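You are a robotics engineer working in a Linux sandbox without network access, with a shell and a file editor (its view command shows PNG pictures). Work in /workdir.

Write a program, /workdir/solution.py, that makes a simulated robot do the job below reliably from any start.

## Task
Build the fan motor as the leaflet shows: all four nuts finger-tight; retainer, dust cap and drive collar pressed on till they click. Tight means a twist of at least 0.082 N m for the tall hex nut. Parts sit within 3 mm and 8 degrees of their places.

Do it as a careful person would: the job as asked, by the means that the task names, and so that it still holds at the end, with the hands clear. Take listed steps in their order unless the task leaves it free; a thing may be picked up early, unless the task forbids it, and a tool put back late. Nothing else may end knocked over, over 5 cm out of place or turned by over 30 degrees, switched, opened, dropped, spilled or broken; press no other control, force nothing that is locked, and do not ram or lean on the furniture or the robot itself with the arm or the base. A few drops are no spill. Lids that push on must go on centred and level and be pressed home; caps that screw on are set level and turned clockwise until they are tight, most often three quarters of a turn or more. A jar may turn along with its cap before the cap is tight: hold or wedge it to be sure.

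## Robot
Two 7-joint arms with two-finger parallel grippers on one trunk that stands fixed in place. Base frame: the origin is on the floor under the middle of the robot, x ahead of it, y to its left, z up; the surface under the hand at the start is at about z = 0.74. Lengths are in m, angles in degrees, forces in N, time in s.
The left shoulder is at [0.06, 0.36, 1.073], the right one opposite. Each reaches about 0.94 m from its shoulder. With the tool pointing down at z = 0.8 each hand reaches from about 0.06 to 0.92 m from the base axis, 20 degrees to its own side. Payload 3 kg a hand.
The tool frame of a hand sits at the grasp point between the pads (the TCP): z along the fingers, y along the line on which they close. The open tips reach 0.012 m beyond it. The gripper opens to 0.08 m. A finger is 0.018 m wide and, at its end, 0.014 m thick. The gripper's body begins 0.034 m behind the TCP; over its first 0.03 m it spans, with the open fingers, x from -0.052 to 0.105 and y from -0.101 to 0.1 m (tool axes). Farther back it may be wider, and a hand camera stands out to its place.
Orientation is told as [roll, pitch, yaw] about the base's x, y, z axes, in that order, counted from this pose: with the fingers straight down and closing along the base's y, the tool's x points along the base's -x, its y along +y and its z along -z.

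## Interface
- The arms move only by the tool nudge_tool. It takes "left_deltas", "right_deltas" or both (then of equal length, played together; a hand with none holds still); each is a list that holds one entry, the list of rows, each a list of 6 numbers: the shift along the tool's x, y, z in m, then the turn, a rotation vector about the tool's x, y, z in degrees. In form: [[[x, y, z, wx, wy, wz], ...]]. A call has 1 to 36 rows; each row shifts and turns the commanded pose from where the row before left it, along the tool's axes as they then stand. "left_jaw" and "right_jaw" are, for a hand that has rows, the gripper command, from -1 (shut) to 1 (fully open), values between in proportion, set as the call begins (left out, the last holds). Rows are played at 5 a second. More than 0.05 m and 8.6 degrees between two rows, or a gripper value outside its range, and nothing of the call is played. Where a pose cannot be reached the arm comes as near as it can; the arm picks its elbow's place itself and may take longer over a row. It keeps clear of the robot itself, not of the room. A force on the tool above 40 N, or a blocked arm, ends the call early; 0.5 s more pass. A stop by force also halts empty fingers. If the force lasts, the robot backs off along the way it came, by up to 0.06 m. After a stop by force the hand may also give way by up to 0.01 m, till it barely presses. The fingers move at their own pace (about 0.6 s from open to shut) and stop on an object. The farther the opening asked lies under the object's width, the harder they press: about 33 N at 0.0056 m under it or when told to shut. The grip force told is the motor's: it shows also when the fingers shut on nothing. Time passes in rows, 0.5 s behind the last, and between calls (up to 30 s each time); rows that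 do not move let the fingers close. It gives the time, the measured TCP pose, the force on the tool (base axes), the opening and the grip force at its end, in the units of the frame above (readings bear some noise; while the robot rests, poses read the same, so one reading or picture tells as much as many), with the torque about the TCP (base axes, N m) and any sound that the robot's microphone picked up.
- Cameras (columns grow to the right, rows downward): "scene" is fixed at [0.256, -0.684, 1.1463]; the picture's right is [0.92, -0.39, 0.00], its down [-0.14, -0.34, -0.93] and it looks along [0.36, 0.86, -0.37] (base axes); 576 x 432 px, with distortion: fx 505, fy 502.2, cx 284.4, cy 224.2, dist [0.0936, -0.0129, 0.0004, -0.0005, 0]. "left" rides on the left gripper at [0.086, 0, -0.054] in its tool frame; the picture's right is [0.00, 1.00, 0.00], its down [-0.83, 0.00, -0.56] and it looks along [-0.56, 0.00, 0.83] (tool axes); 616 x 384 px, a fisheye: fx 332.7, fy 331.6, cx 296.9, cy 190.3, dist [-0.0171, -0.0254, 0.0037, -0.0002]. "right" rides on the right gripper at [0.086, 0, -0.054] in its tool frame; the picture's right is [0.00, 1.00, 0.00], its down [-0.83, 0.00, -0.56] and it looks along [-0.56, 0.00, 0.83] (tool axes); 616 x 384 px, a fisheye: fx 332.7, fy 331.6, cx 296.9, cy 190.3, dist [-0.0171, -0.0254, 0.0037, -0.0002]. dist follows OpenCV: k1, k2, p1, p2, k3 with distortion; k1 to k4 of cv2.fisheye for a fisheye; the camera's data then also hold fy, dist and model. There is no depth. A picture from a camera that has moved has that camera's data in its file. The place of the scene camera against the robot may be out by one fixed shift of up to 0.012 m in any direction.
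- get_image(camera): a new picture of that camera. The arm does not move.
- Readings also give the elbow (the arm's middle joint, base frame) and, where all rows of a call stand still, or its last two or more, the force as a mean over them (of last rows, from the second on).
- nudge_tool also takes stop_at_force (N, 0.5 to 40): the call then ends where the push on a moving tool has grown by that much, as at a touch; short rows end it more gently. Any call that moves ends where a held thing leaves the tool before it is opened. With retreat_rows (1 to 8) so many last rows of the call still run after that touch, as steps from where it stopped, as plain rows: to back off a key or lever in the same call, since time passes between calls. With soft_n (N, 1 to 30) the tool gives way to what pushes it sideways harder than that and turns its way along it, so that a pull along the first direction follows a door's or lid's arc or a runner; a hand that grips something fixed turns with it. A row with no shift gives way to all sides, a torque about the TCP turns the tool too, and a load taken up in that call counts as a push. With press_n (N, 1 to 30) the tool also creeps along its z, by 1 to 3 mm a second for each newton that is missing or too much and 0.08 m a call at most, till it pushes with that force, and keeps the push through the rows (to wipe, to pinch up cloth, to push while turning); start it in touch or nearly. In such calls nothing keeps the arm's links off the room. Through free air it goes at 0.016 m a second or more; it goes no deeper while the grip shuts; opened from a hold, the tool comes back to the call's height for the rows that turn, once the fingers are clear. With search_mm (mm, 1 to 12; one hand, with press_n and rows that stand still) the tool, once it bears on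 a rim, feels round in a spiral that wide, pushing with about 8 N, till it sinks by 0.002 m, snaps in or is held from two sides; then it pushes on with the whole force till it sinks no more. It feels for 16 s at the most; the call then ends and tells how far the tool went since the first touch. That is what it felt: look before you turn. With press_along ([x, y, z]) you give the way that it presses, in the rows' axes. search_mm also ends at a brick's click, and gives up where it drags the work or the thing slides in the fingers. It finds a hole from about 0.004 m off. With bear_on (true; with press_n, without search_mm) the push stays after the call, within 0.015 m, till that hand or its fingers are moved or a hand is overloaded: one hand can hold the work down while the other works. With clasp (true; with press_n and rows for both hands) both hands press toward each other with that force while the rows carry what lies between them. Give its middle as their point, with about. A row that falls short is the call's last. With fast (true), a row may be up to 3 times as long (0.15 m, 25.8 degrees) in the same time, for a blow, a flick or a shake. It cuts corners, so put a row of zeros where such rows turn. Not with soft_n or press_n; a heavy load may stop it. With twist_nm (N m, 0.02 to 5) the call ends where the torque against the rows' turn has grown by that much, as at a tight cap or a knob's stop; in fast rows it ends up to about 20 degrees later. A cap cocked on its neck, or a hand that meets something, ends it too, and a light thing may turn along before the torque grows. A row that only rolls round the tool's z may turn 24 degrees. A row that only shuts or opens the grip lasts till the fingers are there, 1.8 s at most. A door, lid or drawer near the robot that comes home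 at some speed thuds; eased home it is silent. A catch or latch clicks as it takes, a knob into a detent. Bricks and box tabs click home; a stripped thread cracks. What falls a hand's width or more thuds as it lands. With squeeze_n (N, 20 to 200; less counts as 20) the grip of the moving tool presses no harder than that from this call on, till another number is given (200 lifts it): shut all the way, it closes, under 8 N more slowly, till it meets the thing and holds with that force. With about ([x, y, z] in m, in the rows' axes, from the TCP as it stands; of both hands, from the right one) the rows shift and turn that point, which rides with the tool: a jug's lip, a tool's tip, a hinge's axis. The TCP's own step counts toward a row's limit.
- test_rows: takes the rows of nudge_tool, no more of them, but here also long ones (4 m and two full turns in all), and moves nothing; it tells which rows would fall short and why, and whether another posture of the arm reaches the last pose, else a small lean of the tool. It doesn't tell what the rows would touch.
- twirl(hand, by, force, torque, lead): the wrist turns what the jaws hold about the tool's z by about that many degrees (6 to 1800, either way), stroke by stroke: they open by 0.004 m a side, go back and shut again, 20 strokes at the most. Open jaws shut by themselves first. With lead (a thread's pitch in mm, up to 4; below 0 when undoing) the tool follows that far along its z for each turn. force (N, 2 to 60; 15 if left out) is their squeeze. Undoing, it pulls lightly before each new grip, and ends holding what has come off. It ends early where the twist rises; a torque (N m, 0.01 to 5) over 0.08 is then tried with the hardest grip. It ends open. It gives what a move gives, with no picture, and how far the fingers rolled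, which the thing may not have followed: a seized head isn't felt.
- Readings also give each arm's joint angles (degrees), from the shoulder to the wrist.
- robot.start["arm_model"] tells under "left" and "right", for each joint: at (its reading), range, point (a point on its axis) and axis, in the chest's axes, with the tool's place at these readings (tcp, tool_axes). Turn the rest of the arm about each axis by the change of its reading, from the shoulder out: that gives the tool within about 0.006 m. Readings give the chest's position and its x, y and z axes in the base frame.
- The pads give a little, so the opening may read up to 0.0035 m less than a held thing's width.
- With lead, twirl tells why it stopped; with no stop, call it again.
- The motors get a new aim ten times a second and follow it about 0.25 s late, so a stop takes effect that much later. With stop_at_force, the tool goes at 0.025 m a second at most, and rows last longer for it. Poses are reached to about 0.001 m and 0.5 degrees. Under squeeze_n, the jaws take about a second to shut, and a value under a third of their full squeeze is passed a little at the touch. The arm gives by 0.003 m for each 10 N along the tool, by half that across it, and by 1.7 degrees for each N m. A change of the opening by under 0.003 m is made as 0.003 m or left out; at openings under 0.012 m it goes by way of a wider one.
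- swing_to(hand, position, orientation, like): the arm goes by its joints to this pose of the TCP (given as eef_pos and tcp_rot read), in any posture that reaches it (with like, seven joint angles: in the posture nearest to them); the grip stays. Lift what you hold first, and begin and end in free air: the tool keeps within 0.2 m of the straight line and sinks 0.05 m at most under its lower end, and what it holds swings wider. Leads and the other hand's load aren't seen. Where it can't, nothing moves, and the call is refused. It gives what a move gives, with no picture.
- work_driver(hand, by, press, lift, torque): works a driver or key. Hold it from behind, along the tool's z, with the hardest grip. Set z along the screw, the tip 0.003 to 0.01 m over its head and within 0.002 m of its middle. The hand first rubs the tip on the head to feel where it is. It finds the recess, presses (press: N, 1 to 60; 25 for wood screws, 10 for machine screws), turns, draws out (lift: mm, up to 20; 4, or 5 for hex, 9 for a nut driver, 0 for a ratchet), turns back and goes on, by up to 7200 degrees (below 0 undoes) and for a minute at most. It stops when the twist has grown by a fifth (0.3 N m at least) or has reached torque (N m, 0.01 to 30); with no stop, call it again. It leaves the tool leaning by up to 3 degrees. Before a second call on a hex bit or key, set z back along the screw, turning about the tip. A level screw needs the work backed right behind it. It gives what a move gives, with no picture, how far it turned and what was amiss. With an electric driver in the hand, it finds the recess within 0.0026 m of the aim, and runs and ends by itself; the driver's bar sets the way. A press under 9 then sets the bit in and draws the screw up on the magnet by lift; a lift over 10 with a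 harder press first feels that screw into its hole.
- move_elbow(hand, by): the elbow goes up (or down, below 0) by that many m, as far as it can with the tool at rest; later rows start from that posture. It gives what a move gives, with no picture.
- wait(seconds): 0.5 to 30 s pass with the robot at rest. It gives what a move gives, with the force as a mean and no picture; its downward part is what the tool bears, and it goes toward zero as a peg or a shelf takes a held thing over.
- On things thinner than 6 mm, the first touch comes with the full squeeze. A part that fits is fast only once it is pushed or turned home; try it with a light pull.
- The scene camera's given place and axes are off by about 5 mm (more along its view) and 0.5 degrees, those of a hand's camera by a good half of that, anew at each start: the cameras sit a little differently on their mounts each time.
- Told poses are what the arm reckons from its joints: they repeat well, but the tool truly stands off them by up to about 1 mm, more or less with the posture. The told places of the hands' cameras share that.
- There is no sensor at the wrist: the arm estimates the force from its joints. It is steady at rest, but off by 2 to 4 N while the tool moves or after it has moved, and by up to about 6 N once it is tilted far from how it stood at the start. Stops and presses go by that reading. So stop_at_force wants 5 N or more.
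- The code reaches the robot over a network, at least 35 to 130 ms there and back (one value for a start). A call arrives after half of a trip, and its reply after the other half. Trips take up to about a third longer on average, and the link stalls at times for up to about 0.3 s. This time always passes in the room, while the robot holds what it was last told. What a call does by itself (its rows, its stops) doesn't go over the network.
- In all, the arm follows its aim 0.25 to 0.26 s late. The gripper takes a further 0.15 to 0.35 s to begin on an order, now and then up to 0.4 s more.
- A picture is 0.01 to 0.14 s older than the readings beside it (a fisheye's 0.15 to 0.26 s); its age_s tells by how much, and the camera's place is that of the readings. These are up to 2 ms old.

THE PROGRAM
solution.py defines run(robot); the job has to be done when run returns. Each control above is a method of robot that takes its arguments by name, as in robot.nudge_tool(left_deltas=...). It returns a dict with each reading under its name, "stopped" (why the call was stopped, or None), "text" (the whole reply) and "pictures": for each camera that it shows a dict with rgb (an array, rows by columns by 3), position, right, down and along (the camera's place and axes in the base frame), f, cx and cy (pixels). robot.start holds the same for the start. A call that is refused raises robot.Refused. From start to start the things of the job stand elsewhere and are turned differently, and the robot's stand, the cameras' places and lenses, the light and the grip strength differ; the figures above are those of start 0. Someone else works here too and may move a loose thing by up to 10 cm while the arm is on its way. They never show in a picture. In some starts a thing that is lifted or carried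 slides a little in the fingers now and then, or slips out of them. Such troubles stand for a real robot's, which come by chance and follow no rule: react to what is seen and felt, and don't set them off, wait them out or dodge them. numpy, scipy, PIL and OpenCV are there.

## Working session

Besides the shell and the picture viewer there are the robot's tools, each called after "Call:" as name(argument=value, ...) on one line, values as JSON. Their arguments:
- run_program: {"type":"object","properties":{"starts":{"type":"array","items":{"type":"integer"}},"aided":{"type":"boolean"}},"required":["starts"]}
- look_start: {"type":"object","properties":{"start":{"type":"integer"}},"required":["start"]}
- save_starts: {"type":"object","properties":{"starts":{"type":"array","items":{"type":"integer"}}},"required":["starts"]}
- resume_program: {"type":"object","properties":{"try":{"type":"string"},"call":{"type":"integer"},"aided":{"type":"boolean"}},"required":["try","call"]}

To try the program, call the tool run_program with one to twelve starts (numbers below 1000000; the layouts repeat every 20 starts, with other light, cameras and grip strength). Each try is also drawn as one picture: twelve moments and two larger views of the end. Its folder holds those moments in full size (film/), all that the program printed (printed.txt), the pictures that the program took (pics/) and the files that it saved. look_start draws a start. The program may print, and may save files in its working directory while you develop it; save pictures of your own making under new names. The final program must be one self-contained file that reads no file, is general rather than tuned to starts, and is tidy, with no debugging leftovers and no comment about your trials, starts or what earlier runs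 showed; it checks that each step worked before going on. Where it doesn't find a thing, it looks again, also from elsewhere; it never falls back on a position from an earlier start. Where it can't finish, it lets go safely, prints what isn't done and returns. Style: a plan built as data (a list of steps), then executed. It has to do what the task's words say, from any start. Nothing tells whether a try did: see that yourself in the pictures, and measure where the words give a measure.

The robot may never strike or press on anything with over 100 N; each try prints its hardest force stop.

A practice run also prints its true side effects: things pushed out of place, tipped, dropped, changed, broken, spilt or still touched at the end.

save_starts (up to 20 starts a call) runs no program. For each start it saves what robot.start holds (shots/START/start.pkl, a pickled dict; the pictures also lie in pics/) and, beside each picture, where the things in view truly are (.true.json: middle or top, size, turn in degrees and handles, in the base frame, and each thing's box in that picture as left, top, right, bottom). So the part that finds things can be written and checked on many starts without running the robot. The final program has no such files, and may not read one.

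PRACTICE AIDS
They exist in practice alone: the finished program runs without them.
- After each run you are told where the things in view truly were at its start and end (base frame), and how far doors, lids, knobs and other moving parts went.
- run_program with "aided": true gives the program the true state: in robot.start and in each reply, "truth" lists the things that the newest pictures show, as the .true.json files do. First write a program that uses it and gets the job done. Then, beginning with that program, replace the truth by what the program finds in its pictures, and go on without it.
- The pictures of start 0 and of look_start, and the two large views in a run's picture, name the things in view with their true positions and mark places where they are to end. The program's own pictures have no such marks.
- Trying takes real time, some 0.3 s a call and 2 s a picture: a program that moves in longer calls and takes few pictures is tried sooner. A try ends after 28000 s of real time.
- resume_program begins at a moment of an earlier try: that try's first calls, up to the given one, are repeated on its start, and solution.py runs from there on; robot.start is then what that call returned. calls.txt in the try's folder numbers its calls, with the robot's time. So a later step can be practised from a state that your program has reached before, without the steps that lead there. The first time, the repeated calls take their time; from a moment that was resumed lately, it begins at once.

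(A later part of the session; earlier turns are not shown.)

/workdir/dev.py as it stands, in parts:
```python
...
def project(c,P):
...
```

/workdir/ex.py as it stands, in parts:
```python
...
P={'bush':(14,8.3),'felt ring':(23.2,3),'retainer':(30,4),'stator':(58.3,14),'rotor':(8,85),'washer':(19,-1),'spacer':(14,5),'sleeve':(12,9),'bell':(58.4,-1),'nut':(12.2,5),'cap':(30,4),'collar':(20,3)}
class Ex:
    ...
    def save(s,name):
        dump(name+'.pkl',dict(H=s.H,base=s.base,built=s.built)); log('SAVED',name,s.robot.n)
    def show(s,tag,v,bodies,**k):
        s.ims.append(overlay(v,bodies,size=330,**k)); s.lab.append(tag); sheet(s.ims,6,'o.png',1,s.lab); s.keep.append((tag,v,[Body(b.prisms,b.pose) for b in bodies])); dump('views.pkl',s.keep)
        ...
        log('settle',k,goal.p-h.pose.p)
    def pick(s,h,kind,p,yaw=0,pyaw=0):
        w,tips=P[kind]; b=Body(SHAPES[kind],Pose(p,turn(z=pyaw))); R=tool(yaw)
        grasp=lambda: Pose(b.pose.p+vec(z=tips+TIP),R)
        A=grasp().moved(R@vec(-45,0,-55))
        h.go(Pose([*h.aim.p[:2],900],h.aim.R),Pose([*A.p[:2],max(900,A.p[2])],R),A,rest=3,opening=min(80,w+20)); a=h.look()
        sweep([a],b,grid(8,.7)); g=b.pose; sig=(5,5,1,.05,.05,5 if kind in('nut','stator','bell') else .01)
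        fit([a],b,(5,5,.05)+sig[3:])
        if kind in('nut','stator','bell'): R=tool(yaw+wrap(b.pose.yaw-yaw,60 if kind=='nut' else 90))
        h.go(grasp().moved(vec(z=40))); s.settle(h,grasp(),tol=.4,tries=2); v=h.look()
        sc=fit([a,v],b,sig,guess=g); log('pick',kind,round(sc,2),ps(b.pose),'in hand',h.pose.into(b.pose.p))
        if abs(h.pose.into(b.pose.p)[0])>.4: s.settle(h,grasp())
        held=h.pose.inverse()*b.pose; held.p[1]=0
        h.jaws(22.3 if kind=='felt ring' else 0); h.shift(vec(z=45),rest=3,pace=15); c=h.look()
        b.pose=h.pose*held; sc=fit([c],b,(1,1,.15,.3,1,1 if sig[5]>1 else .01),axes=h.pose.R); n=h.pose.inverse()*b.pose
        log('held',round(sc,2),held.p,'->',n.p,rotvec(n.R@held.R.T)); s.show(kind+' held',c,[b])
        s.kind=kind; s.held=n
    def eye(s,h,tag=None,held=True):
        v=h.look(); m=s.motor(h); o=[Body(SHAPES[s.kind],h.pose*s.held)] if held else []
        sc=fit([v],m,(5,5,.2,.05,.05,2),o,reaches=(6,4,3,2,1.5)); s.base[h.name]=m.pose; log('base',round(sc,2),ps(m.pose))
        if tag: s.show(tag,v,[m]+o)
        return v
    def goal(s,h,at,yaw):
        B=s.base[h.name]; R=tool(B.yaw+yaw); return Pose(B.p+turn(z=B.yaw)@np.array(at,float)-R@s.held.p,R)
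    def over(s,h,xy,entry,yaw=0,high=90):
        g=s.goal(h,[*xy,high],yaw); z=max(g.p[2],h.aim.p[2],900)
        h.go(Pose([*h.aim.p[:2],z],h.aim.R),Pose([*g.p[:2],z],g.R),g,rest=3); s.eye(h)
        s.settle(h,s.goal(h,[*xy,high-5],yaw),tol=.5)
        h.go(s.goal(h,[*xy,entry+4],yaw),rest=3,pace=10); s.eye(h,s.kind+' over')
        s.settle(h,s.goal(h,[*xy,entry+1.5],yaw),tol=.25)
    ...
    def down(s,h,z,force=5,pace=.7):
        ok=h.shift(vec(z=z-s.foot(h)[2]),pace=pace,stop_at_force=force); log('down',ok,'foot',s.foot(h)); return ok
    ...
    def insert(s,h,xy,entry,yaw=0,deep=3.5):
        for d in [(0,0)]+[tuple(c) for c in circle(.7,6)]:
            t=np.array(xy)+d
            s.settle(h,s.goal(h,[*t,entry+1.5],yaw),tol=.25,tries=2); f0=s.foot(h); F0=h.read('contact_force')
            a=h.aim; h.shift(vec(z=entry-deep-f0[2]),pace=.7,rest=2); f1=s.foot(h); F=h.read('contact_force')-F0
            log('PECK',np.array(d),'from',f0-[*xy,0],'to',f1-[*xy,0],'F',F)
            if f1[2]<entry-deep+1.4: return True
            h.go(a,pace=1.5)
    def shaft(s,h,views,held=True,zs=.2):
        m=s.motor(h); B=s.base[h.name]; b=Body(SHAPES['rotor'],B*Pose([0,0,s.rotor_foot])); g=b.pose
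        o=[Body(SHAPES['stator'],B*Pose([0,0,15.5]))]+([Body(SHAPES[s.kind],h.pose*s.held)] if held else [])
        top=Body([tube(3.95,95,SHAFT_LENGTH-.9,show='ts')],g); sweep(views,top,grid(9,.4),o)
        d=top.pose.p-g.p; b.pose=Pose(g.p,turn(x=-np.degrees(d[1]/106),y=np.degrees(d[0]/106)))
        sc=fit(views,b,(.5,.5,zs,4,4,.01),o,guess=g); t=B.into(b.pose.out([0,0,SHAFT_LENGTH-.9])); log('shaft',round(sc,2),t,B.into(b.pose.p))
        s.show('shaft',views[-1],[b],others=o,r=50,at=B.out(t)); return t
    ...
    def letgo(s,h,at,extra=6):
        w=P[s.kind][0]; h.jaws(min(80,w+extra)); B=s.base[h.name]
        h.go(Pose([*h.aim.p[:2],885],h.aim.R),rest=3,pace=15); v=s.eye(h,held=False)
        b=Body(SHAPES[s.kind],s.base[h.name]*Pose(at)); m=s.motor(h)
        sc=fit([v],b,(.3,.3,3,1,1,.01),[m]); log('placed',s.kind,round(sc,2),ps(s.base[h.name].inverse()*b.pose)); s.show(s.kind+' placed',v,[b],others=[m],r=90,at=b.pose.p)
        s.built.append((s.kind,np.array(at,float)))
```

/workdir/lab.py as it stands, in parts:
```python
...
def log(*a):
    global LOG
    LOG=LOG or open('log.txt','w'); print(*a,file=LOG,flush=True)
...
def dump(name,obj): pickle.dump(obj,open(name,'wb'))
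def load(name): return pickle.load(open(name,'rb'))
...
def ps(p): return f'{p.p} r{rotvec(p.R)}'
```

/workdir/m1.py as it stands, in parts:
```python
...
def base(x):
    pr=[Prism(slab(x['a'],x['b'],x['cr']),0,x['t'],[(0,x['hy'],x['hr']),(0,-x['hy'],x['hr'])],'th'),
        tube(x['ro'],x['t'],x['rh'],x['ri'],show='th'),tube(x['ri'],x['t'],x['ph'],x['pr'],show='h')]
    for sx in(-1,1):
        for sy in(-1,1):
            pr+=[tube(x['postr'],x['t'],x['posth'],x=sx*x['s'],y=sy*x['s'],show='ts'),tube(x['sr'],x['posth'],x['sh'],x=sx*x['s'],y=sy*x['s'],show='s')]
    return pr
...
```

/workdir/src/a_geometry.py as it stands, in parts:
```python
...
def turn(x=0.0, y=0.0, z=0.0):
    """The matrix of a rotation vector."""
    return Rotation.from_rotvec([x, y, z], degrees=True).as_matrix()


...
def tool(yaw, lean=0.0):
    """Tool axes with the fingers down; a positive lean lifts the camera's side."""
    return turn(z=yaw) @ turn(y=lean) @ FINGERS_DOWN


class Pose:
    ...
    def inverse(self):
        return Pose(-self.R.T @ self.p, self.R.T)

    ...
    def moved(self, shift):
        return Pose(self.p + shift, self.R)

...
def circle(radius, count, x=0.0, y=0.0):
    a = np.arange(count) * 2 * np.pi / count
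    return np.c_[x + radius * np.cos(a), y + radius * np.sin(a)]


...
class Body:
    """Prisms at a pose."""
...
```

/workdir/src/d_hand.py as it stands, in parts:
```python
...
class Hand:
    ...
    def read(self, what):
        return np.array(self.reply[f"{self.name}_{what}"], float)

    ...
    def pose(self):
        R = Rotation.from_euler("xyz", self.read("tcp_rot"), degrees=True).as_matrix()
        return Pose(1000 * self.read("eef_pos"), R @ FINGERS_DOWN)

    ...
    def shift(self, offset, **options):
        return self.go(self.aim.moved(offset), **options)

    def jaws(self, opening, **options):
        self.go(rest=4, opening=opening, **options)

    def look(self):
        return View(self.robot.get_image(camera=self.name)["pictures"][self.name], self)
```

```bash
cd /workdir && grep -v '^ #' runs/015_start0/log.txt | cut -c1-160; awk '/^ #/' runs/015_start0/log.txt | python3 -c "
import sys,re
for l in sys.stdin:
    m=re.search(r'F \[(.*?)\]',l); F=[float(x) for x in m.group(1).split(',')]
    if max(map(abs,F))>5: print(l[:140].rstrip())"
```

```text
settle 0 [ 0.2  0.3 -0.8]
pick spacer 0.73 [641.98 199.15 748.43] r[ 0.   -0.01 -0.  ] in hand [ 0.42  0.24 17.37]
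settle 3 [ 0.28  0.15 -0.07]
held 0.6 [ 0.12  0.   17.06] -> [ 0.5   0.12 17.12] [-0.02  0.13 -0.  ]
base 0.86 [638.17 101.07 747.72] r[-0.32  0.11  0.09]
settle 1 [-0.23 -0.15 -0.46]
base 0.85 [638.01 100.97 747.53] r[-0.37  0.09  0.04]
settle 3 [ 0.31 -0.45 -0.85]
shaft 0.69 [ -0.71  -0.77 111.1 ] [-0.08 -0.11  5.  ]
settle 1 [ 0.21  0.88 -1.15]
PECK [0 0] from [ -0.38  -1.65 113.73] to [ -0.57  -1.7  106.73] F [0.5 0.  0.1]
inserted True
down True foot [-0.51 -1.79 62.74]
base 0.87 [637.97 101.05 747.64] r[-0.4   0.07 -0.03]
placed spacer 0.75 [-0.32 -0.16 44.27] r[0.13 0.93 0.01]
SAVED s7 33
settle 1 [-0.41  0.01  0.6 ]
pick sleeve 0.74 [673.33   6.81 748.29] r[ 0.01 -0.    0.  ] in hand [ 0.02  0.37 20.11]
held 0.85 [ 0.02  0.   20.11] -> [-0.68 -0.26 20.04] [-0.1   0.23 -0.  ]
base 0.94 [638.06 101.25 747.59] r[0.07 0.05 0.04]
settle 1 [ 0.16 -0.07  1.02]
base 0.88 [638.11 101.14 747.69] r[-0.02  0.02  0.03]
settle 1 [0.22 0.02 0.62]
settle 1 [0.02 0.42 0.22]
PECK [0 0] from [-0.02 -0.4  76.89] to [-0.52 -0.1  71.09] F [-0.2 -0.1  0.2]
inserted True
down True foot [22.49 23.31 59.39]
base 0.86 [637.83 101.22 747.4 ] r[-0.09 -0.01  0.02]
placed sleeve 0.85 [23.21 23.12 41.33] r[ 0.4  -0.49 -0.  ]
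SAVED s80 60
settle 1 [ 0.38 -0.08 -0.2 ]
pick sleeve 0.67 [427.62   6.   748.  ] r[0. 0. 0.] in hand [-0.28  0.16 21.21]
held 0.97 [-0.28  0.   21.21] -> [-0.52 -0.23 21.07] [ 0.03  0.09 -0.  ]
base 0.88 [637.99 101.46 747.56] r[-0.13 -0.03 -0.07]
settle 1 [-0.25 -0.28 -0.46]
base 0.83 [638.08 101.16 747.92] r[-0.18 -0.   -0.09]
settle 2 [ 0.13  0.12 -0.5 ]
settle 1 [ 0.23  0.32 -0.4 ]
PECK [0 0] from [-0.19 -0.53 77.43] to [ 0.11 -0.61 71.83] F [ 1.   0.6 -0.6]
inserted True
down True foot [-22.89 -23.87  58.93]
base 0.83 [638.02 101.46 747.92] r[-0.21  0.02 -0.14]
placed sleeve 0.7 [-23.34 -23.53  41.92] r[ 1.78 -0.55  0.01]
SAVED s81 86
settle 1 [ 0.09 -0.15 -1.3 ]
pick sleeve 0.67 [ 566.65 -215.87  748.3 ] r[ 0.01  0.01 -0.  ] in hand [ 0.09 -0.24 22.  ]
held 0.68 [ 0.09  0.   22.  ] -> [ 0.41  0.05 22.05] [0.14 0.77 0.  ]
base 0.91 [637.95 101.55 747.89] r[-0.21 -0.02  0.05]
settle 1 [ 0.37 -0.27 -1.16]
base 0.86 [637.86 101.33 748.19] r[-0.23 -0.04  0.01]
settle 3 [ 0.17 -0.81 -1.56]
settle 1 [ 0.27 -0.21 -1.96]
PECK [0 0] from [-0.18 -0.06 78.95] to [ 0.22 -0.73 69.95] F [-0.1  1.1  0.3]
inserted True
down True foot [ 23.21 -23.83  59.45]
base 0.85 [637.68 101.36 748.14] r[-0.25 -0.07  0.13]
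placed sleeve 0.83 [ 23.16 -23.39  41.4 ] r[ 1.46  0.47 -0.  ]
SAVED s82 115
```

View /workdir/runs/015_start0/o.png

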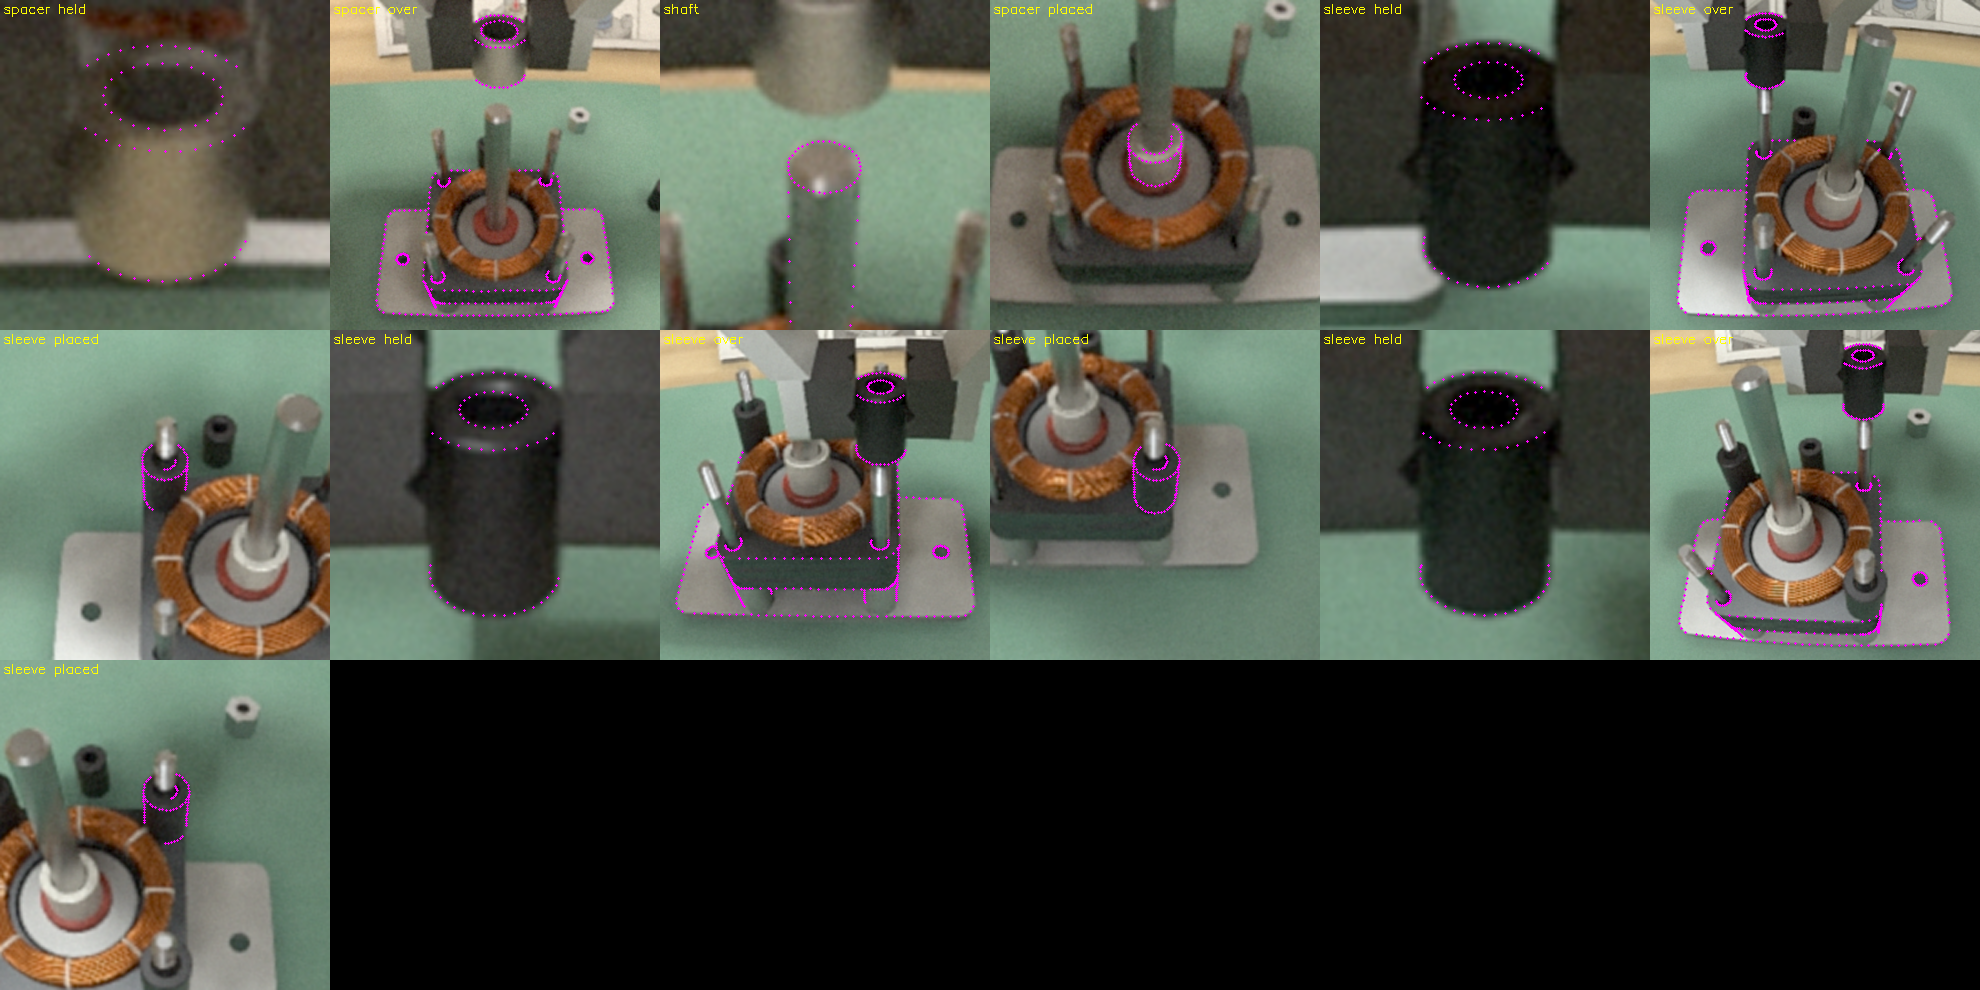

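```bash
cd /workdir && cat > solution.py <<'E'
import sys
sys.path.insert(0,'/workdir')
from ex import *
def run(robot):
    e=Ex(robot,'/workdir/runs/007_start0/H.pkl'); L,R=e.H['left'],e.H['right']
    c=robot.start['pictures']['scene']; C=np.array([c['right'],c['down'],c['along']]).T; p0=1000*np.array(c['position'])
    out=[]
    for a,o in ((0,40),(90,80),(90,14),(-90,14)):
        # tool z along picture's down
        Rz=np.c_[-C[:,0],C[:,2],C[:,1]]
        if np.linalg.det(Rz)<0: Rz[:,1]*=-1
        Rz=Rotation.from_matrix(Rz).as_matrix()
        g=Pose(p0+C[:,2]*400+C[:,1]*60,Rz@turn(z=a))
        R.go(g,rest=4,opening=o)
        out.append((R.pose,R.opening,e.robot.get_image(camera='scene')['pictures']['scene']))
    dump('g.pkl',out)
E
```

```text
(no output)
```

Call:
run_program(starts=[0])

```text
start 0: the program ran to its end; ended at 16 s after 8 calls; force stops 0; side effects: none; picture: runs/016_start0/film.png
truly, at the start (base frame, m): bronze bush middle [0.531, 0.106, 0.755], turned -109.0 degrees; felt ring middle [0.57, 0.469, 0.752], turned 71.0 degrees; bronze bush middle [0.652, -0.132, 0.755], turned -32.0 degrees; felt ring middle [0.536, 0.0, 0.752], turned -35.0 degrees; wound stator middle [0.479, 0.18, 0.765], turned 153.0 degrees; motor rotor middle [0.742, 0.182, 0.801], turned 45.0 degrees; thrust washer middle [0.497, 0.4, 0.757], turned -90.0 degrees; shaft spacer middle [0.642, 0.199, 0.755], turned -176.0 degrees; front end bell middle [0.627, -0.05, 0.762], turned -90.0 degrees; stud sleeve middle [0.673, 0.007, 0.757], turned -103.0 degrees; stud sleeve middle [0.428, 0.006, 0.757], turned -77.0 degrees; stud sleeve middle [0.567, -0.216, 0.757], turned 98.0 degrees; stud sleeve middle [0.702, 0.105, 0.757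], turned -39.0 degrees; bush retainer middle [0.585, 0.312, 0.753], turned 135.0 degrees; tall hex nut middle [0.599, -0.249, 0.754], turned -146.0 degrees; tall hex nut middle [0.533, -0.19, 0.754], turned 160.0 degrees
truly, at the end (base frame, m): bronze bush middle [0.531, 0.106, 0.755], turned -109.0 degrees; felt ring middle [0.57, 0.469, 0.752], turned 71.0 degrees; bronze bush middle [0.652, -0.132, 0.755], turned -32.0 degrees; felt ring middle [0.536, 0.0, 0.752], turned -35.0 degrees; wound stator middle [0.479, 0.18, 0.765], turned 153.0 degrees; motor rotor middle [0.742, 0.182, 0.801], turned 45.0 degrees; thrust washer middle [0.497, 0.4, 0.757], turned -90.0 degrees; shaft spacer middle [0.642, 0.199, 0.755], turned -176.0 degrees; front end bell middle [0.627, -0.05, 0.762], turned -90.0 degrees; stud sleeve middle [0.673, 0.007, 0.757], turned -103.0 degrees; stud sleeve middle [0.428, 0.006, 0.757], turned -77.0 degrees; stud sleeve middle [0.567, -0.216, 0.757], turned 98.0 degrees; stud sleeve middle [0.702, 0.105, 0.757], turned -39.0 degrees; bush retainer middle [0.585, 0.312, 0.753], turned 135.0 degrees; tall hex nut middle [0.599, -0.249, 0.754], turned -146.0 degrees; tall hex nut middle [0.533, -0.19, 0.754], turned 160.0 degrees
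```

```bash
cd /workdir && cat > m5.py <<'E'
from lab import *
import dev
out=load('runs/016_start0/g.pkl'); ims=[]
for (P_,o,c),a in zip(out,(0,90,90,-90)):
    c={k:(np.array(v) if isinstance(v,list) else v) for k,v in c.items()}
    u=np.arange(-130,130,.5); w=np.arange(-190,30,.5); U,W=np.meshgrid(u,w)
    pts=np.stack([U,0*U,W],-1) if a==0 else np.stack([0*U,U,W],-1)
    px=dev.project(c,P_.out(pts)/1000).astype(np.float32)
    im=cv2.remap(c['rgb'],px[...,0],px[...,1],cv2.INTER_CUBIC)
    im=cv2.resize(im,None,fx=1.8,fy=1.8,interpolation=cv2.INTER_CUBIC)
    for t in range(-120,130,20):
        x=int((t+130)*3.6); cv2.line(im,(x,0),(x,12),(255,0,0),1); cv2.putText(im,str(t),(x-12,24),0,.4,(255,0,0))
        for z in range(-180,30,20): cv2.circle(im,(x,int((z+190)*3.6)),2,(255,0,0),-1)
    for z in range(-180,30,20): cv2.putText(im,str(z),(2,int((z+190)*3.6)+4),0,.4,(255,0,0))
    ims.append(im)
cv2.imwrite('v/g.png',np.vstack([np.hstack(ims[:2]),np.hstack(ims[2:])])[:,:,::-1])
E
python m5.py
```

```text
(no output)
```

View /workdir/v/g.png

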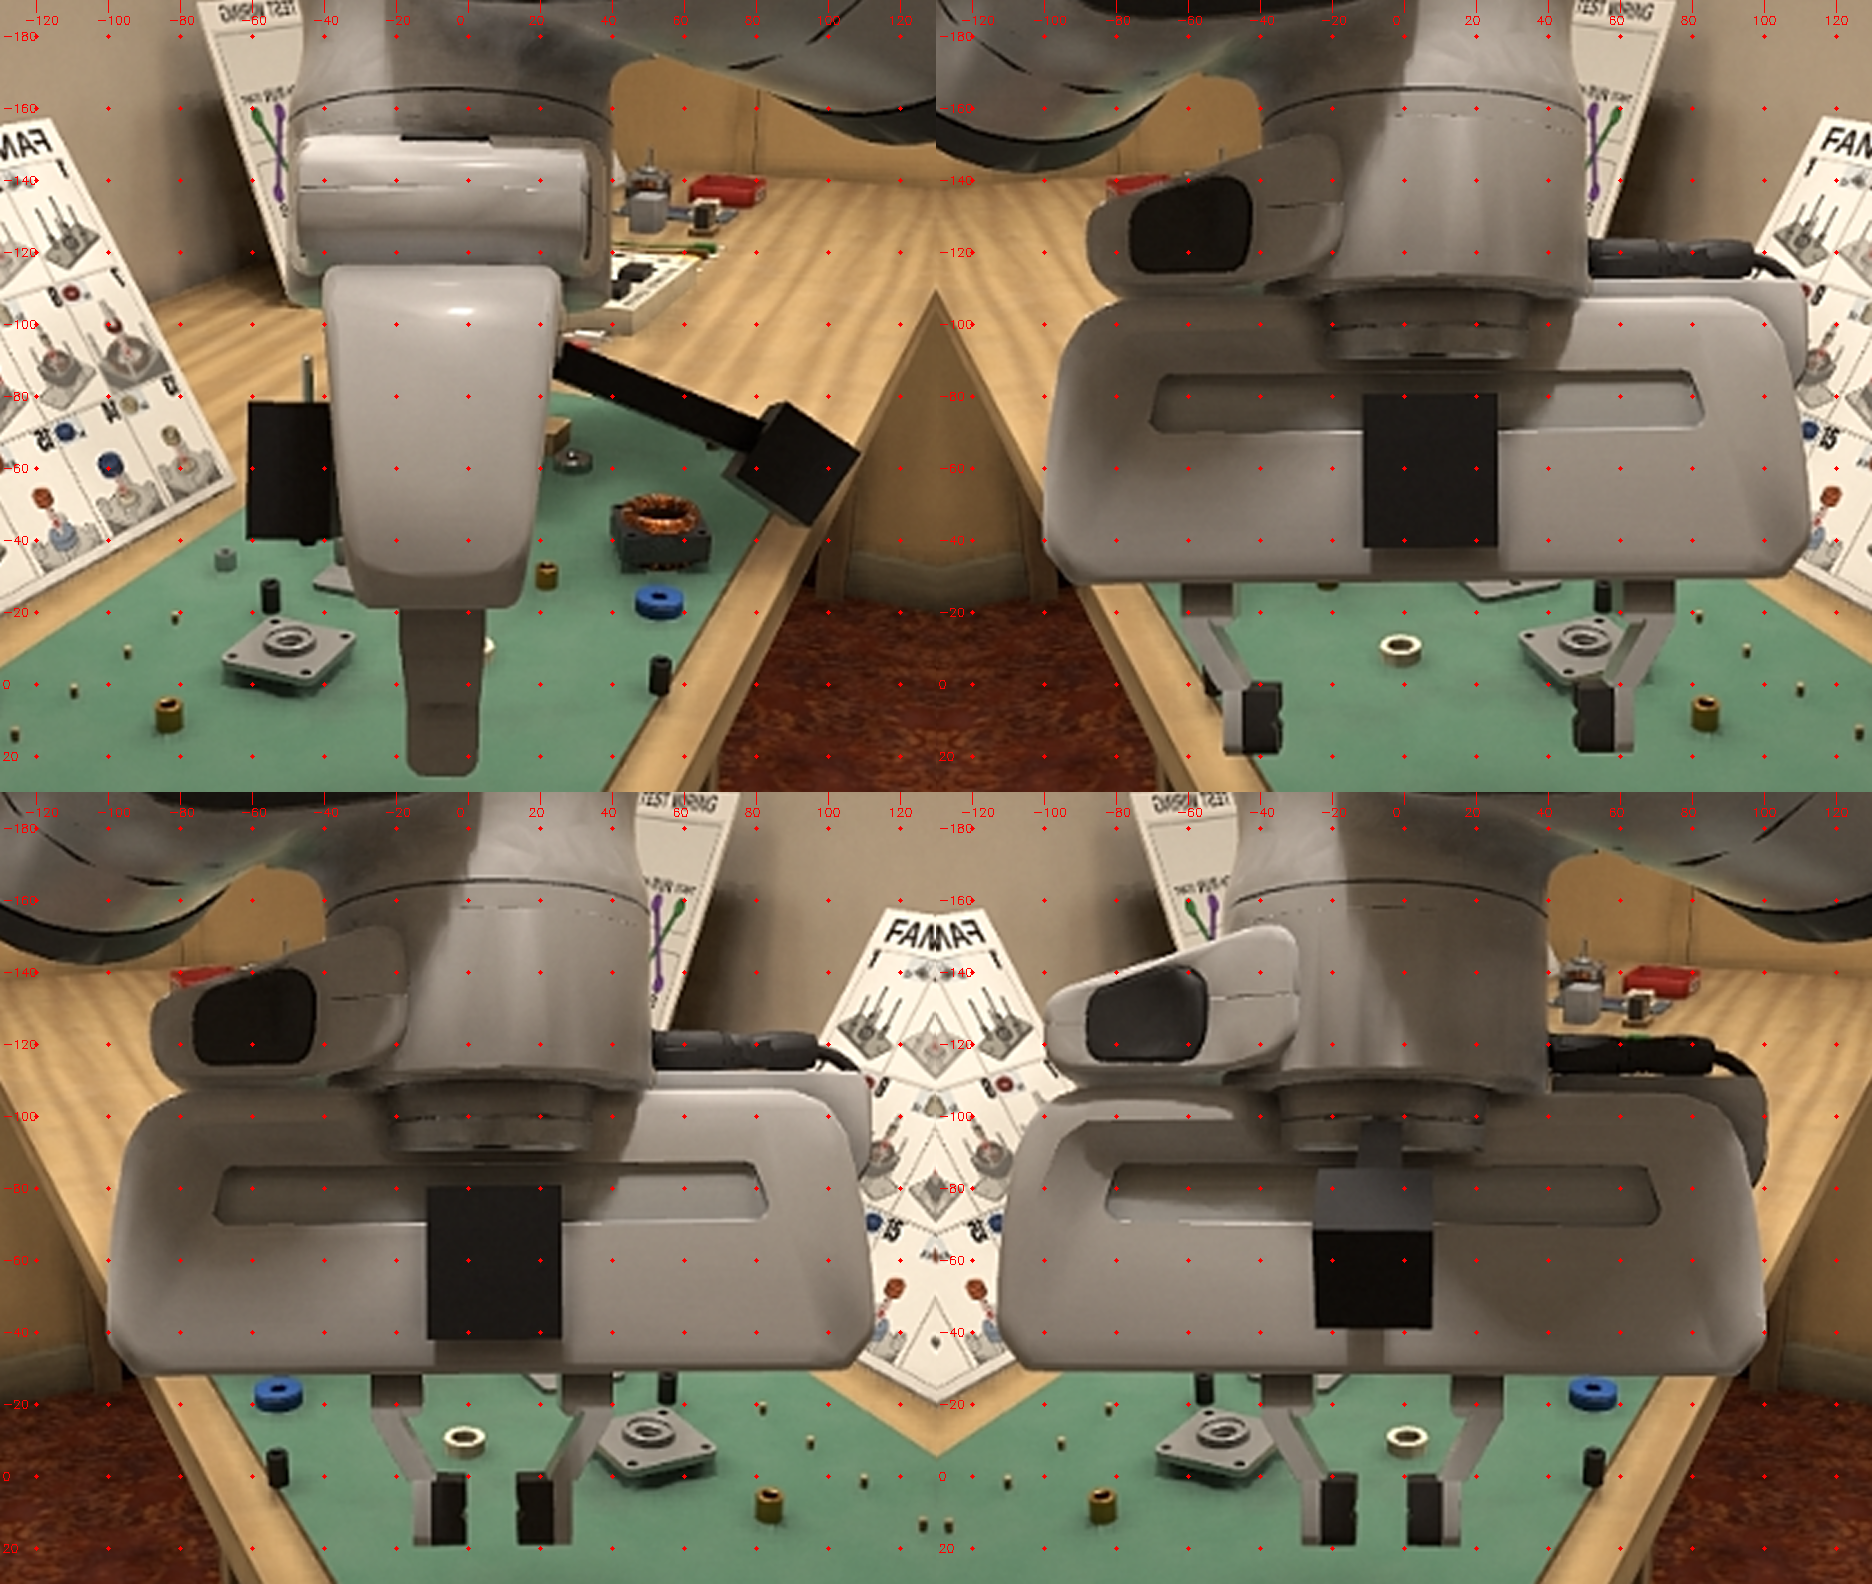

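```bash
cd /workdir && python - <<'E'
s=open('ex.py').read()
s=s.replace("def pick(s,h,kind,p,yaw=0,pyaw=0):","def pick(s,h,kind,p,yaw=0,pyaw=0,lean=0,tips=None):")
s=s.replace("w,tips=P[kind]; b=Body(SHAPES[kind],Pose(p,turn(z=pyaw))); R=tool(yaw)","w=P[kind][0]; tips=P[kind][1] if tips is None else tips; b=Body(SHAPES[kind],Pose(p,turn(z=pyaw))); R=tool(yaw,lean)")
s=s.replace("A=grasp().moved(R@vec(-45,0,-55))","A=grasp().moved(R@vec(-45,0,-55)) if not lean else grasp().moved(vec(z=60))")
s=s.replace("sc=fit([v],m,(5,5,.2,.05,.05,2),o,reaches=(6,4,3,2,1.5))","sc=fit([v],m,(5,5,.2,.05,.05,2),o,reaches=(6,4,3,2,1.5),guess=Pose([*m.pose.p[:2],747.8],turn(z=m.pose.yaw)))")
open('ex.py','w').write(s)
E
sed -n '302,305p' runs/015_start0/calls.txt
cat > solution.py <<'E'
import sys
sys.path.insert(0,'/workdir')
from ex import *
def run(robot):
    e=Ex(robot,'/workdir/runs/015_start0/s82.pkl'); L,R=e.H['left'],e.H['right']
    e.pick(R,'sleeve',(702,105,748),lean=35)
    R.shift(vec(z=90)); g=Pose(R.aim.p+vec(-160,-190,0),R.aim.R); R.go(g); z=748+3-R.pose.out(e.held.p)[2]; R.shift(vec(z=z),rest=2); R.shift(vec(z=-4),pace=.7,rest=2)
    p=R.pose.out(e.held.p); log('set',p); R.jaws(30); R.shift(vec(z=50))
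    e.pick(R,'sleeve',(*p[:2],748)); xy=STUDS[3]
    e.over(R,xy,75.6,high=120); ok=e.insert(R,xy,75.6,deep=4.5); log('inserted',ok); e.down(R,59,pace=2); e.letgo(R,(*xy,41.6)); e.save('s83')
    e.pick(R,'bell',(627,-50,756),tips=.5); e.save('s9a')
    e.over(R,(0,0),111+30,high=150); v=R.look(); t=e.shaft(R,[v]); ok=e.insert(R,t[:2],t[2],deep=6); log('inserted',ok)
    e.down(R,95,pace=2); e.eye(R,'bell mid'); R.go(e.goal(R,(0,0,80),0),pace=3,rest=2); e.eye(R,'bell low')
    ok=e.insert(R,(0,0),75.6,deep=4.5); log('inserted',ok); e.down(R,67,pace=1.5); e.letgo(R,(0,0,60.2)); e.save('s9')
    vs=[]
    for yaw in (0,-80,80):
        R.go(Pose(e.base['right'].p+vec(z=135),tool(yaw)),rest=3); vs.append(R.look())
    b=Body(SHAPES['bell'],e.base['right']*Pose([0,0,60.2])); sc=fit(vs,b,(2,2,3,1,1,2)); log('bell',sc,ps(e.base['right'].inverse()*b.pose))
    for v in vs: e.show('bell',v,[b])
    e.pick(R,'nut',(599,-249,748),yaw=0,pyaw=-146+30,tips=5); e.save('s10a')
E
```

```text
302 477.0 s nudge_tool
303 479.1 s nudge_tool
304 479.2 s get_image
```

Call:
resume_program(try="runs/015_start0", call=303)

```text
start 0: the program ran to its end; ended at 670 s after 128 calls; force stops 1, the hardest at 44 N; side effects: mo nut is still touched; picture: runs/017_start0/film.png
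truly, at the start (base frame, m): bronze bush middle [0.531, 0.106, 0.755], turned -109.0 degrees; felt ring middle [0.57, 0.469, 0.752], turned 71.0 degrees; bronze bush middle [0.652, -0.132, 0.755], turned -32.0 degrees; felt ring middle [0.536, 0.0, 0.752], turned -35.0 degrees; wound stator middle [0.479, 0.18, 0.765], turned 153.0 degrees; motor rotor middle [0.742, 0.182, 0.801], turned 45.0 degrees; thrust washer middle [0.497, 0.4, 0.757], turned -90.0 degrees; shaft spacer middle [0.642, 0.199, 0.755], turned -176.0 degrees; front end bell middle [0.627, -0.05, 0.762], turned -90.0 degrees; stud sleeve middle [0.673, 0.007, 0.757], turned -103.0 degrees; stud sleeve middle [0.428, 0.006, 0.757], turned -77.0 degrees; stud sleeve middle [0.567, -0.216, 0.757], turned 98.0 degrees; stud sleeve middle [0.702, 0.105, 0.757], turned -39.0 degrees; bush retainer middle [0.585, 0.312, 0.753], turned 135.0 degrees; tall hex nut middle [0.599, -0.249, 0.754], turned -146.0 degrees; tall hex nut middle [0.533, -0.19, 0.754], turned 160.0 degrees
truly, at the end (base frame, m): felt ring middle [0.57, 0.469, 0.752], turned 71.0 degrees; bronze bush middle [0.652, -0.132, 0.755], turned -32.0 degrees; wound stator middle [0.639, 0.102, 0.781], turned -180.0 degrees; motor rotor middle [0.638, 0.101, 0.807], turned 45.0 degrees; thrust washer middle [0.638, 0.101, 0.792], turned -90.0 degrees; shaft spacer middle [0.638, 0.101, 0.801], turned -84.0 degrees; front end bell middle [0.638, 0.101, 0.815], turned -89.0 degrees; stud sleeve middle [0.662, 0.124, 0.799], turned 165.0 degrees; stud sleeve middle [0.616, 0.078, 0.799], turned -76.0 degrees; stud sleeve middle [0.662, 0.078, 0.799], turned 99.0 degrees; stud sleeve middle [0.702, 0.105, 0.757], turned -39.0 degrees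; bush retainer middle [0.638, 0.101, 0.765], turned 135.0 degrees; tall hex nut middle [0.599, -0.249, 0.799], turned -146.0 degrees; tall hex nut middle [0.533, -0.19, 0.754], turned 160.0 degrees; tall hex nut middle [0.44, -0.168, 0.754], turned 87.0 degrees; tall hex nut middle [0.731, 0.048, 0.754], turned 9.0 degrees
```

```bash
cd /workdir && cat > sl.sh <<'E'
#!/bin/bash
# short log: text lines and calls with high force
python3 - "$@" <<'P'
import sys,re
lim=float(sys.argv[2]) if len(sys.argv)>2 else 5
for l in open(sys.argv[1]+'/log.txt'):
    if l.startswith(' #'):
        m=re.search(r'F \[(.*?)\]',l); F=[float(x) for x in m.group(1).split(',')]
        if max(map(abs,F))>lim or "['" in l: print(l[:230].rstrip())
    elif not l.startswith(('settle','base')): print(l[:200].rstrip())
P
E
chmod +x sl.sh; head -16 runs/017_start0/log.txt | cut -c1-220; echo ...; ./sl.sh runs/017_start0 | tail -42
```

```text
 #1 r  [677.4, 88.4, 900.0] [0.0, 13.9, -0.1] F [-0.4, -0.2, 1.0] Mz 0.18 o 31.8 0.0 {'right_jaw': -0.2} ['right hand out of reach, approached as far as the arm can: row 4 (row 4: the arm is stretched; short by 0.01 m an
 #3 r  [676.9, 87.8, 898.7] [0.2, 14.4, -0.1] F [2.0, -1.7, 0.0] Mz 0.19 o 31.8 0.0  ['right hand out of reach, approached as far as the arm can: row 1 (row 1: the arm is stretched; short by 0.031 m and 7.0 degrees)']
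 #4 r  [676.6, 88.1, 895.8] [0.1, 14.4, -0.1] F [0.5, -1.5, 1.9] Mz 0.16 o 31.8 0.1  ['right hand out of reach, approached as far as the arm can: row 1 (row 1: the arm is stretched; short by 0.017 m and 3.0 degrees)']
 #5 r  [676.7, 88.1, 896.0] [0.2, 14.4, -0.1] F [0.5, -1.7, 2.0] Mz 0.15 o 31.8 0.0  ['right hand out of reach, approached as far as the arm can: row 1 (row 1: the arm is stretched; short by 0.025 m and 0.0 degrees)']
 #6 r  [676.7, 88.1, 896.0] [0.1, 14.4, -0.1] F [0.4, -1.6, 2.0] Mz 0.15 o 31.8 0.0  ['right hand out of reach, approached as far as the arm can: row 1 (row 1: the arm is stretched; short by 0.025 m and 0.0 degrees)']
settle 1 [  25.02   17.45 -127.  ]
pick sleeve 0.91 [702.27 105.49 746.75] r[-0.   -0.01  0.  ] in hand [-61.85  17.19 138.23]
 #8 r  [675.9, 87.7, 895.3] [0.0, 14.6, -0.1] F [1.3, -0.7, 0.8] Mz 0.22 o 31.8 0.1  ['right hand out of reach, approached as far as the arm can: row 1 (row 1: the arm is stretched; short by 0.017 m and 3.0 degrees)']
 #9 r  [676.0, 87.9, 895.0] [0.0, 14.6, -0.1] F [1.5, -1.7, 0.8] Mz 0.22 o 31.8 0.0  ['right hand out of reach, approached as far as the arm can: row 1 (row 1: the arm is stretched; short by 0.025 m and 0.0 degrees)']
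 #10 r  [676.2, 87.7, 895.0] [0.0, 14.5, -0.1] F [1.5, -1.3, 1.8] Mz 0.24 o 31.8 0.0  ['right hand out of reach, approached as far as the arm can: row 1 (row 1: the arm is stretched; short by 0.025 m and 0.0 degrees)']
 #11 r  [676.2, 87.7, 895.0] [0.0, 14.5, -0.1] F [1.6, -1.3, 1.8] Mz 0.23 o 31.8 0.1  ['right hand out of reach, approached as far as the arm can: row 1 (row 1: the arm is stretched; short by 0.025 m and 0.0 degrees)']
 #12 r  [676.2, 87.7, 895.0] [0.0, 14.5, -0.1] F [1.5, -1.3, 1.9] Mz 0.25 o 31.8 0.1  ['right hand out of reach, approached as far as the arm can: row 1 (row 1: the arm is stretched; short by 0.025 m and 0.0 degrees)']
settle 3 [  26.07   17.79 -127.25]
 #13 r  [676.2, 87.7, 895.0] [0.0, 14.5, -0.1] F [1.5, -1.3, 1.9] Mz 0.24 o 0.0 25.8 {'right_jaw': -1.0} 
 #14 r  [674.5, 86.4, 924.4] [0.0, 14.5, -0.1] F [1.3, -0.3, -0.8] Mz 0.14 o 0.0 25.6  ['right hand out of reach, approached as far as the arm can: row 3 (row 3: the arm is stretched; short by 0.015 m and 0.0 degrees)']
held 0.07 [-62.33   0.   137.  ] -> [-62.55   0.11 137.  ] [ 0.01  0.1  -0.  ]
...
PECK [0 0] from [  0.11  -0.16 112.15] to [  1.49   1.26 112.25] F [-1.3 -1.5 11.5]
 #75 r  [634.2, 102.6, 871.5] [0.6, -0.9, 0.0] F [0.7, -1.3, 12.6] Mz 0.21 o 57.0 32.7
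PECK [0.7 0. ] from [  0.91  -0.16 112.25] to [  2.12   1.18 112.15] F [-0.4  1.2 10.2]
 #80 r  [633.3, 103.1, 871.3] [0.5, -0.8, 0.0] F [-0.7, -2.8, 11.3] Mz 0.15 o 57.0 33.1
PECK [0.35 0.61] from [  0.31   0.22 111.85] to [  1.19   1.66 111.95] F [-0.7 -0.7 11. ]
 #84 r  [632.9, 103.2, 871.3] [0.5, -0.8, 0.0] F [-0.3, -1.4, 12.5] Mz 0.03 o 57.0 33.0
PECK [-0.35  0.61] from [ -0.39   0.72 111.95] to [  0.79   1.76 111.95] F [-3.3 -0.4 11.1]
 #89 r  [633.0, 102.4, 871.3] [0.5, -0.7, 0.0] F [0.0, -1.7, 10.7] Mz -0.01 o 57.0 33.3
PECK [-0.7  0. ] from [ -0.79   0.44 112.05] to [  0.87   0.96 111.95] F [ 0.  -1.1  9.2]
 #94 r  [633.8, 101.6, 871.3] [0.5, -0.8, 0.0] F [0.4, -1.2, 12.2] Mz 0.12 o 57.0 32.7
PECK [-0.35 -0.61] from [ -0.29  -0.86 112.15] to [  1.7    0.16 111.95] F [-0.6  0.5 12.1]
 #99 r  [634.2, 102.3, 871.3] [0.5, -0.8, 0.0] F [0.6, -1.4, 10.7] Mz 0.04 o 57.0 32.8
PECK [ 0.35 -0.61] from [  1.21  -0.16 111.85] to [  2.09   0.86 111.95] F [-0.1 -0.3  9.2]
inserted None
down False foot [ -4.41  -0.25 111.75]
 #103 r  [641.2, 104.0, 870.4] [0.9, -1.8, -0.1] F [0.3, -2.0, 4.3] Mz 0.06 o 57.0 32.6  ['stops so far: 1, the hardest at 44 N', 'stopped in row 11 (right hand): the force on the tool passed its limit at 44 N (the readings are fr
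 #105 r  [638.0, 101.8, 836.0] [0.2, 0.0, 0.0] F [1.8, 0.1, 0.8] Mz 0.15 o 57.0 32.8  ['stops so far: 1, the hardest at 44 N']
 #106 r  [638.1, 101.8, 835.8] [0.2, 0.0, 0.0] F [1.8, -0.4, 1.5] Mz 0.09 o 57.0 32.6  ['stops so far: 1, the hardest at 44 N']
 #107 r  [638.1, 101.8, 836.1] [0.2, 0.0, 0.0] F [1.1, -1.4, 1.2] Mz 0.12 o 57.0 32.8  ['stops so far: 1, the hardest at 44 N']
 #108 r  [638.0, 101.5, 830.4] [0.2, 0.0, 0.0] F [0.4, 0.8, 2.0] Mz 0.11 o 57.0 32.7  ['stops so far: 1, the hardest at 44 N']
PECK [0 0] from [-0.26  0.19 76.77] to [-0.35 -0.1  71.07] F [-0.7  2.2  0.8]
inserted True
 #109 r  [638.0, 101.6, 826.3] [0.2, 0.0, 0.0] F [1.4, -0.8, 1.4] Mz 0.12 o 57.0 32.2 {'stop_at_force': 5} ['stops so far: 1, the hardest at 44 N']
down True foot [-0.35  0.   66.97]
 #110 r  [638.0, 101.7, 826.4] [0.2, 0.0, 0.0] F [1.5, -0.5, 1.9] Mz 0.12 o 64.0 0.1 {'right_jaw': 0.61} ['stops so far: 1, the hardest at 44 N']
 #111 r  [638.4, 101.5, 884.6] [0.2, 0.0, 0.0] F [1.6, -1.1, 1.0] Mz 0.11 o 64.0 0.1  ['stops so far: 1, the hardest at 44 N']
placed bell 0.88 [ 0.01 -0.42 60.7 ] r[-0.27  0.01  0.  ]
SAVED s9 112
 #113 r  [638.2, 101.2, 882.6] [0.2, 0.0, 0.0] F [2.2, -1.5, 0.8] Mz 0.17 o 64.0 0.0  ['stops so far: 1, the hardest at 44 N']
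 #115 r  [637.8, 101.1, 882.8] [-0.1, 0.1, -79.8] F [-0.5, -0.3, 0.4] Mz 0.05 o 64.0 0.2  ['stops so far: 1, the hardest at 44 N']
 #117 r  [637.8, 101.4, 882.5] [-0.1, 0.2, 79.9] F [1.1, -1.9, 1.1] Mz -0.02 o 64.0 0.1  ['stops so far: 1, the hardest at 44 N']
bell 0.7360222339630127 [-0.21 -0.62 60.86] r[-0.04  0.    0.62]
 #119 r  [643.9, -249.2, 819.1] [0.0, 0.0, 0.1] F [0.4, -1.5, 1.5] Mz 0.06 o 31.8 0.0 {'right_jaw': -0.19} ['stops so far: 1, the hardest at 44 N']
 #121 r  [598.1, -248.7, 804.3] [0.0, -0.1, 4.2] F [0.9, -1.6, 0.7] Mz 0.14 o 31.8 0.0  ['stops so far: 1, the hardest at 44 N']
 #122 r  [598.4, -248.9, 764.3] [0.0, 0.0, 4.1] F [1.4, -0.7, 1.0] Mz 0.08 o 31.8 0.0  ['stops so far: 1, the hardest at 44 N']
pick nut 0.91 [ 598.83 -249.    747.87] r[   0.      0.   -116.11] in hand [-0.42 -0.13 16.43]
 #124 r  [598.5, -248.8, 764.4] [0.0, 0.0, 4.1] F [0.2, -1.0, -0.8] Mz 0.05 o 31.8 0.2  ['stops so far: 1, the hardest at 44 N']
 #125 r  [598.9, -248.9, 764.2] [0.0, 0.0, 4.1] F [0.8, -1.6, 0.1] Mz 0.16 o 31.8 0.1  ['stops so far: 1, the hardest at 44 N']
 #126 r  [598.9, -248.9, 764.1] [0.0, 0.0, 4.1] F [0.8, -1.5, 0.1] Mz 0.14 o 11.5 33.2 {'right_jaw': -1.0} ['stops so far: 1, the hardest at 44 N']
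 #127 r  [599.1, -248.7, 808.8] [0.0, 0.0, 4.1] F [0.2, -0.6, -0.3] Mz 0.13 o 11.5 33.5  ['stops so far: 1, the hardest at 44 N']
held 0.98 [ 0.08  0.   16.33] -> [-0.14 -0.29 16.37] [-0.02 -0.1  -0.11]
SAVED s10a 128
```

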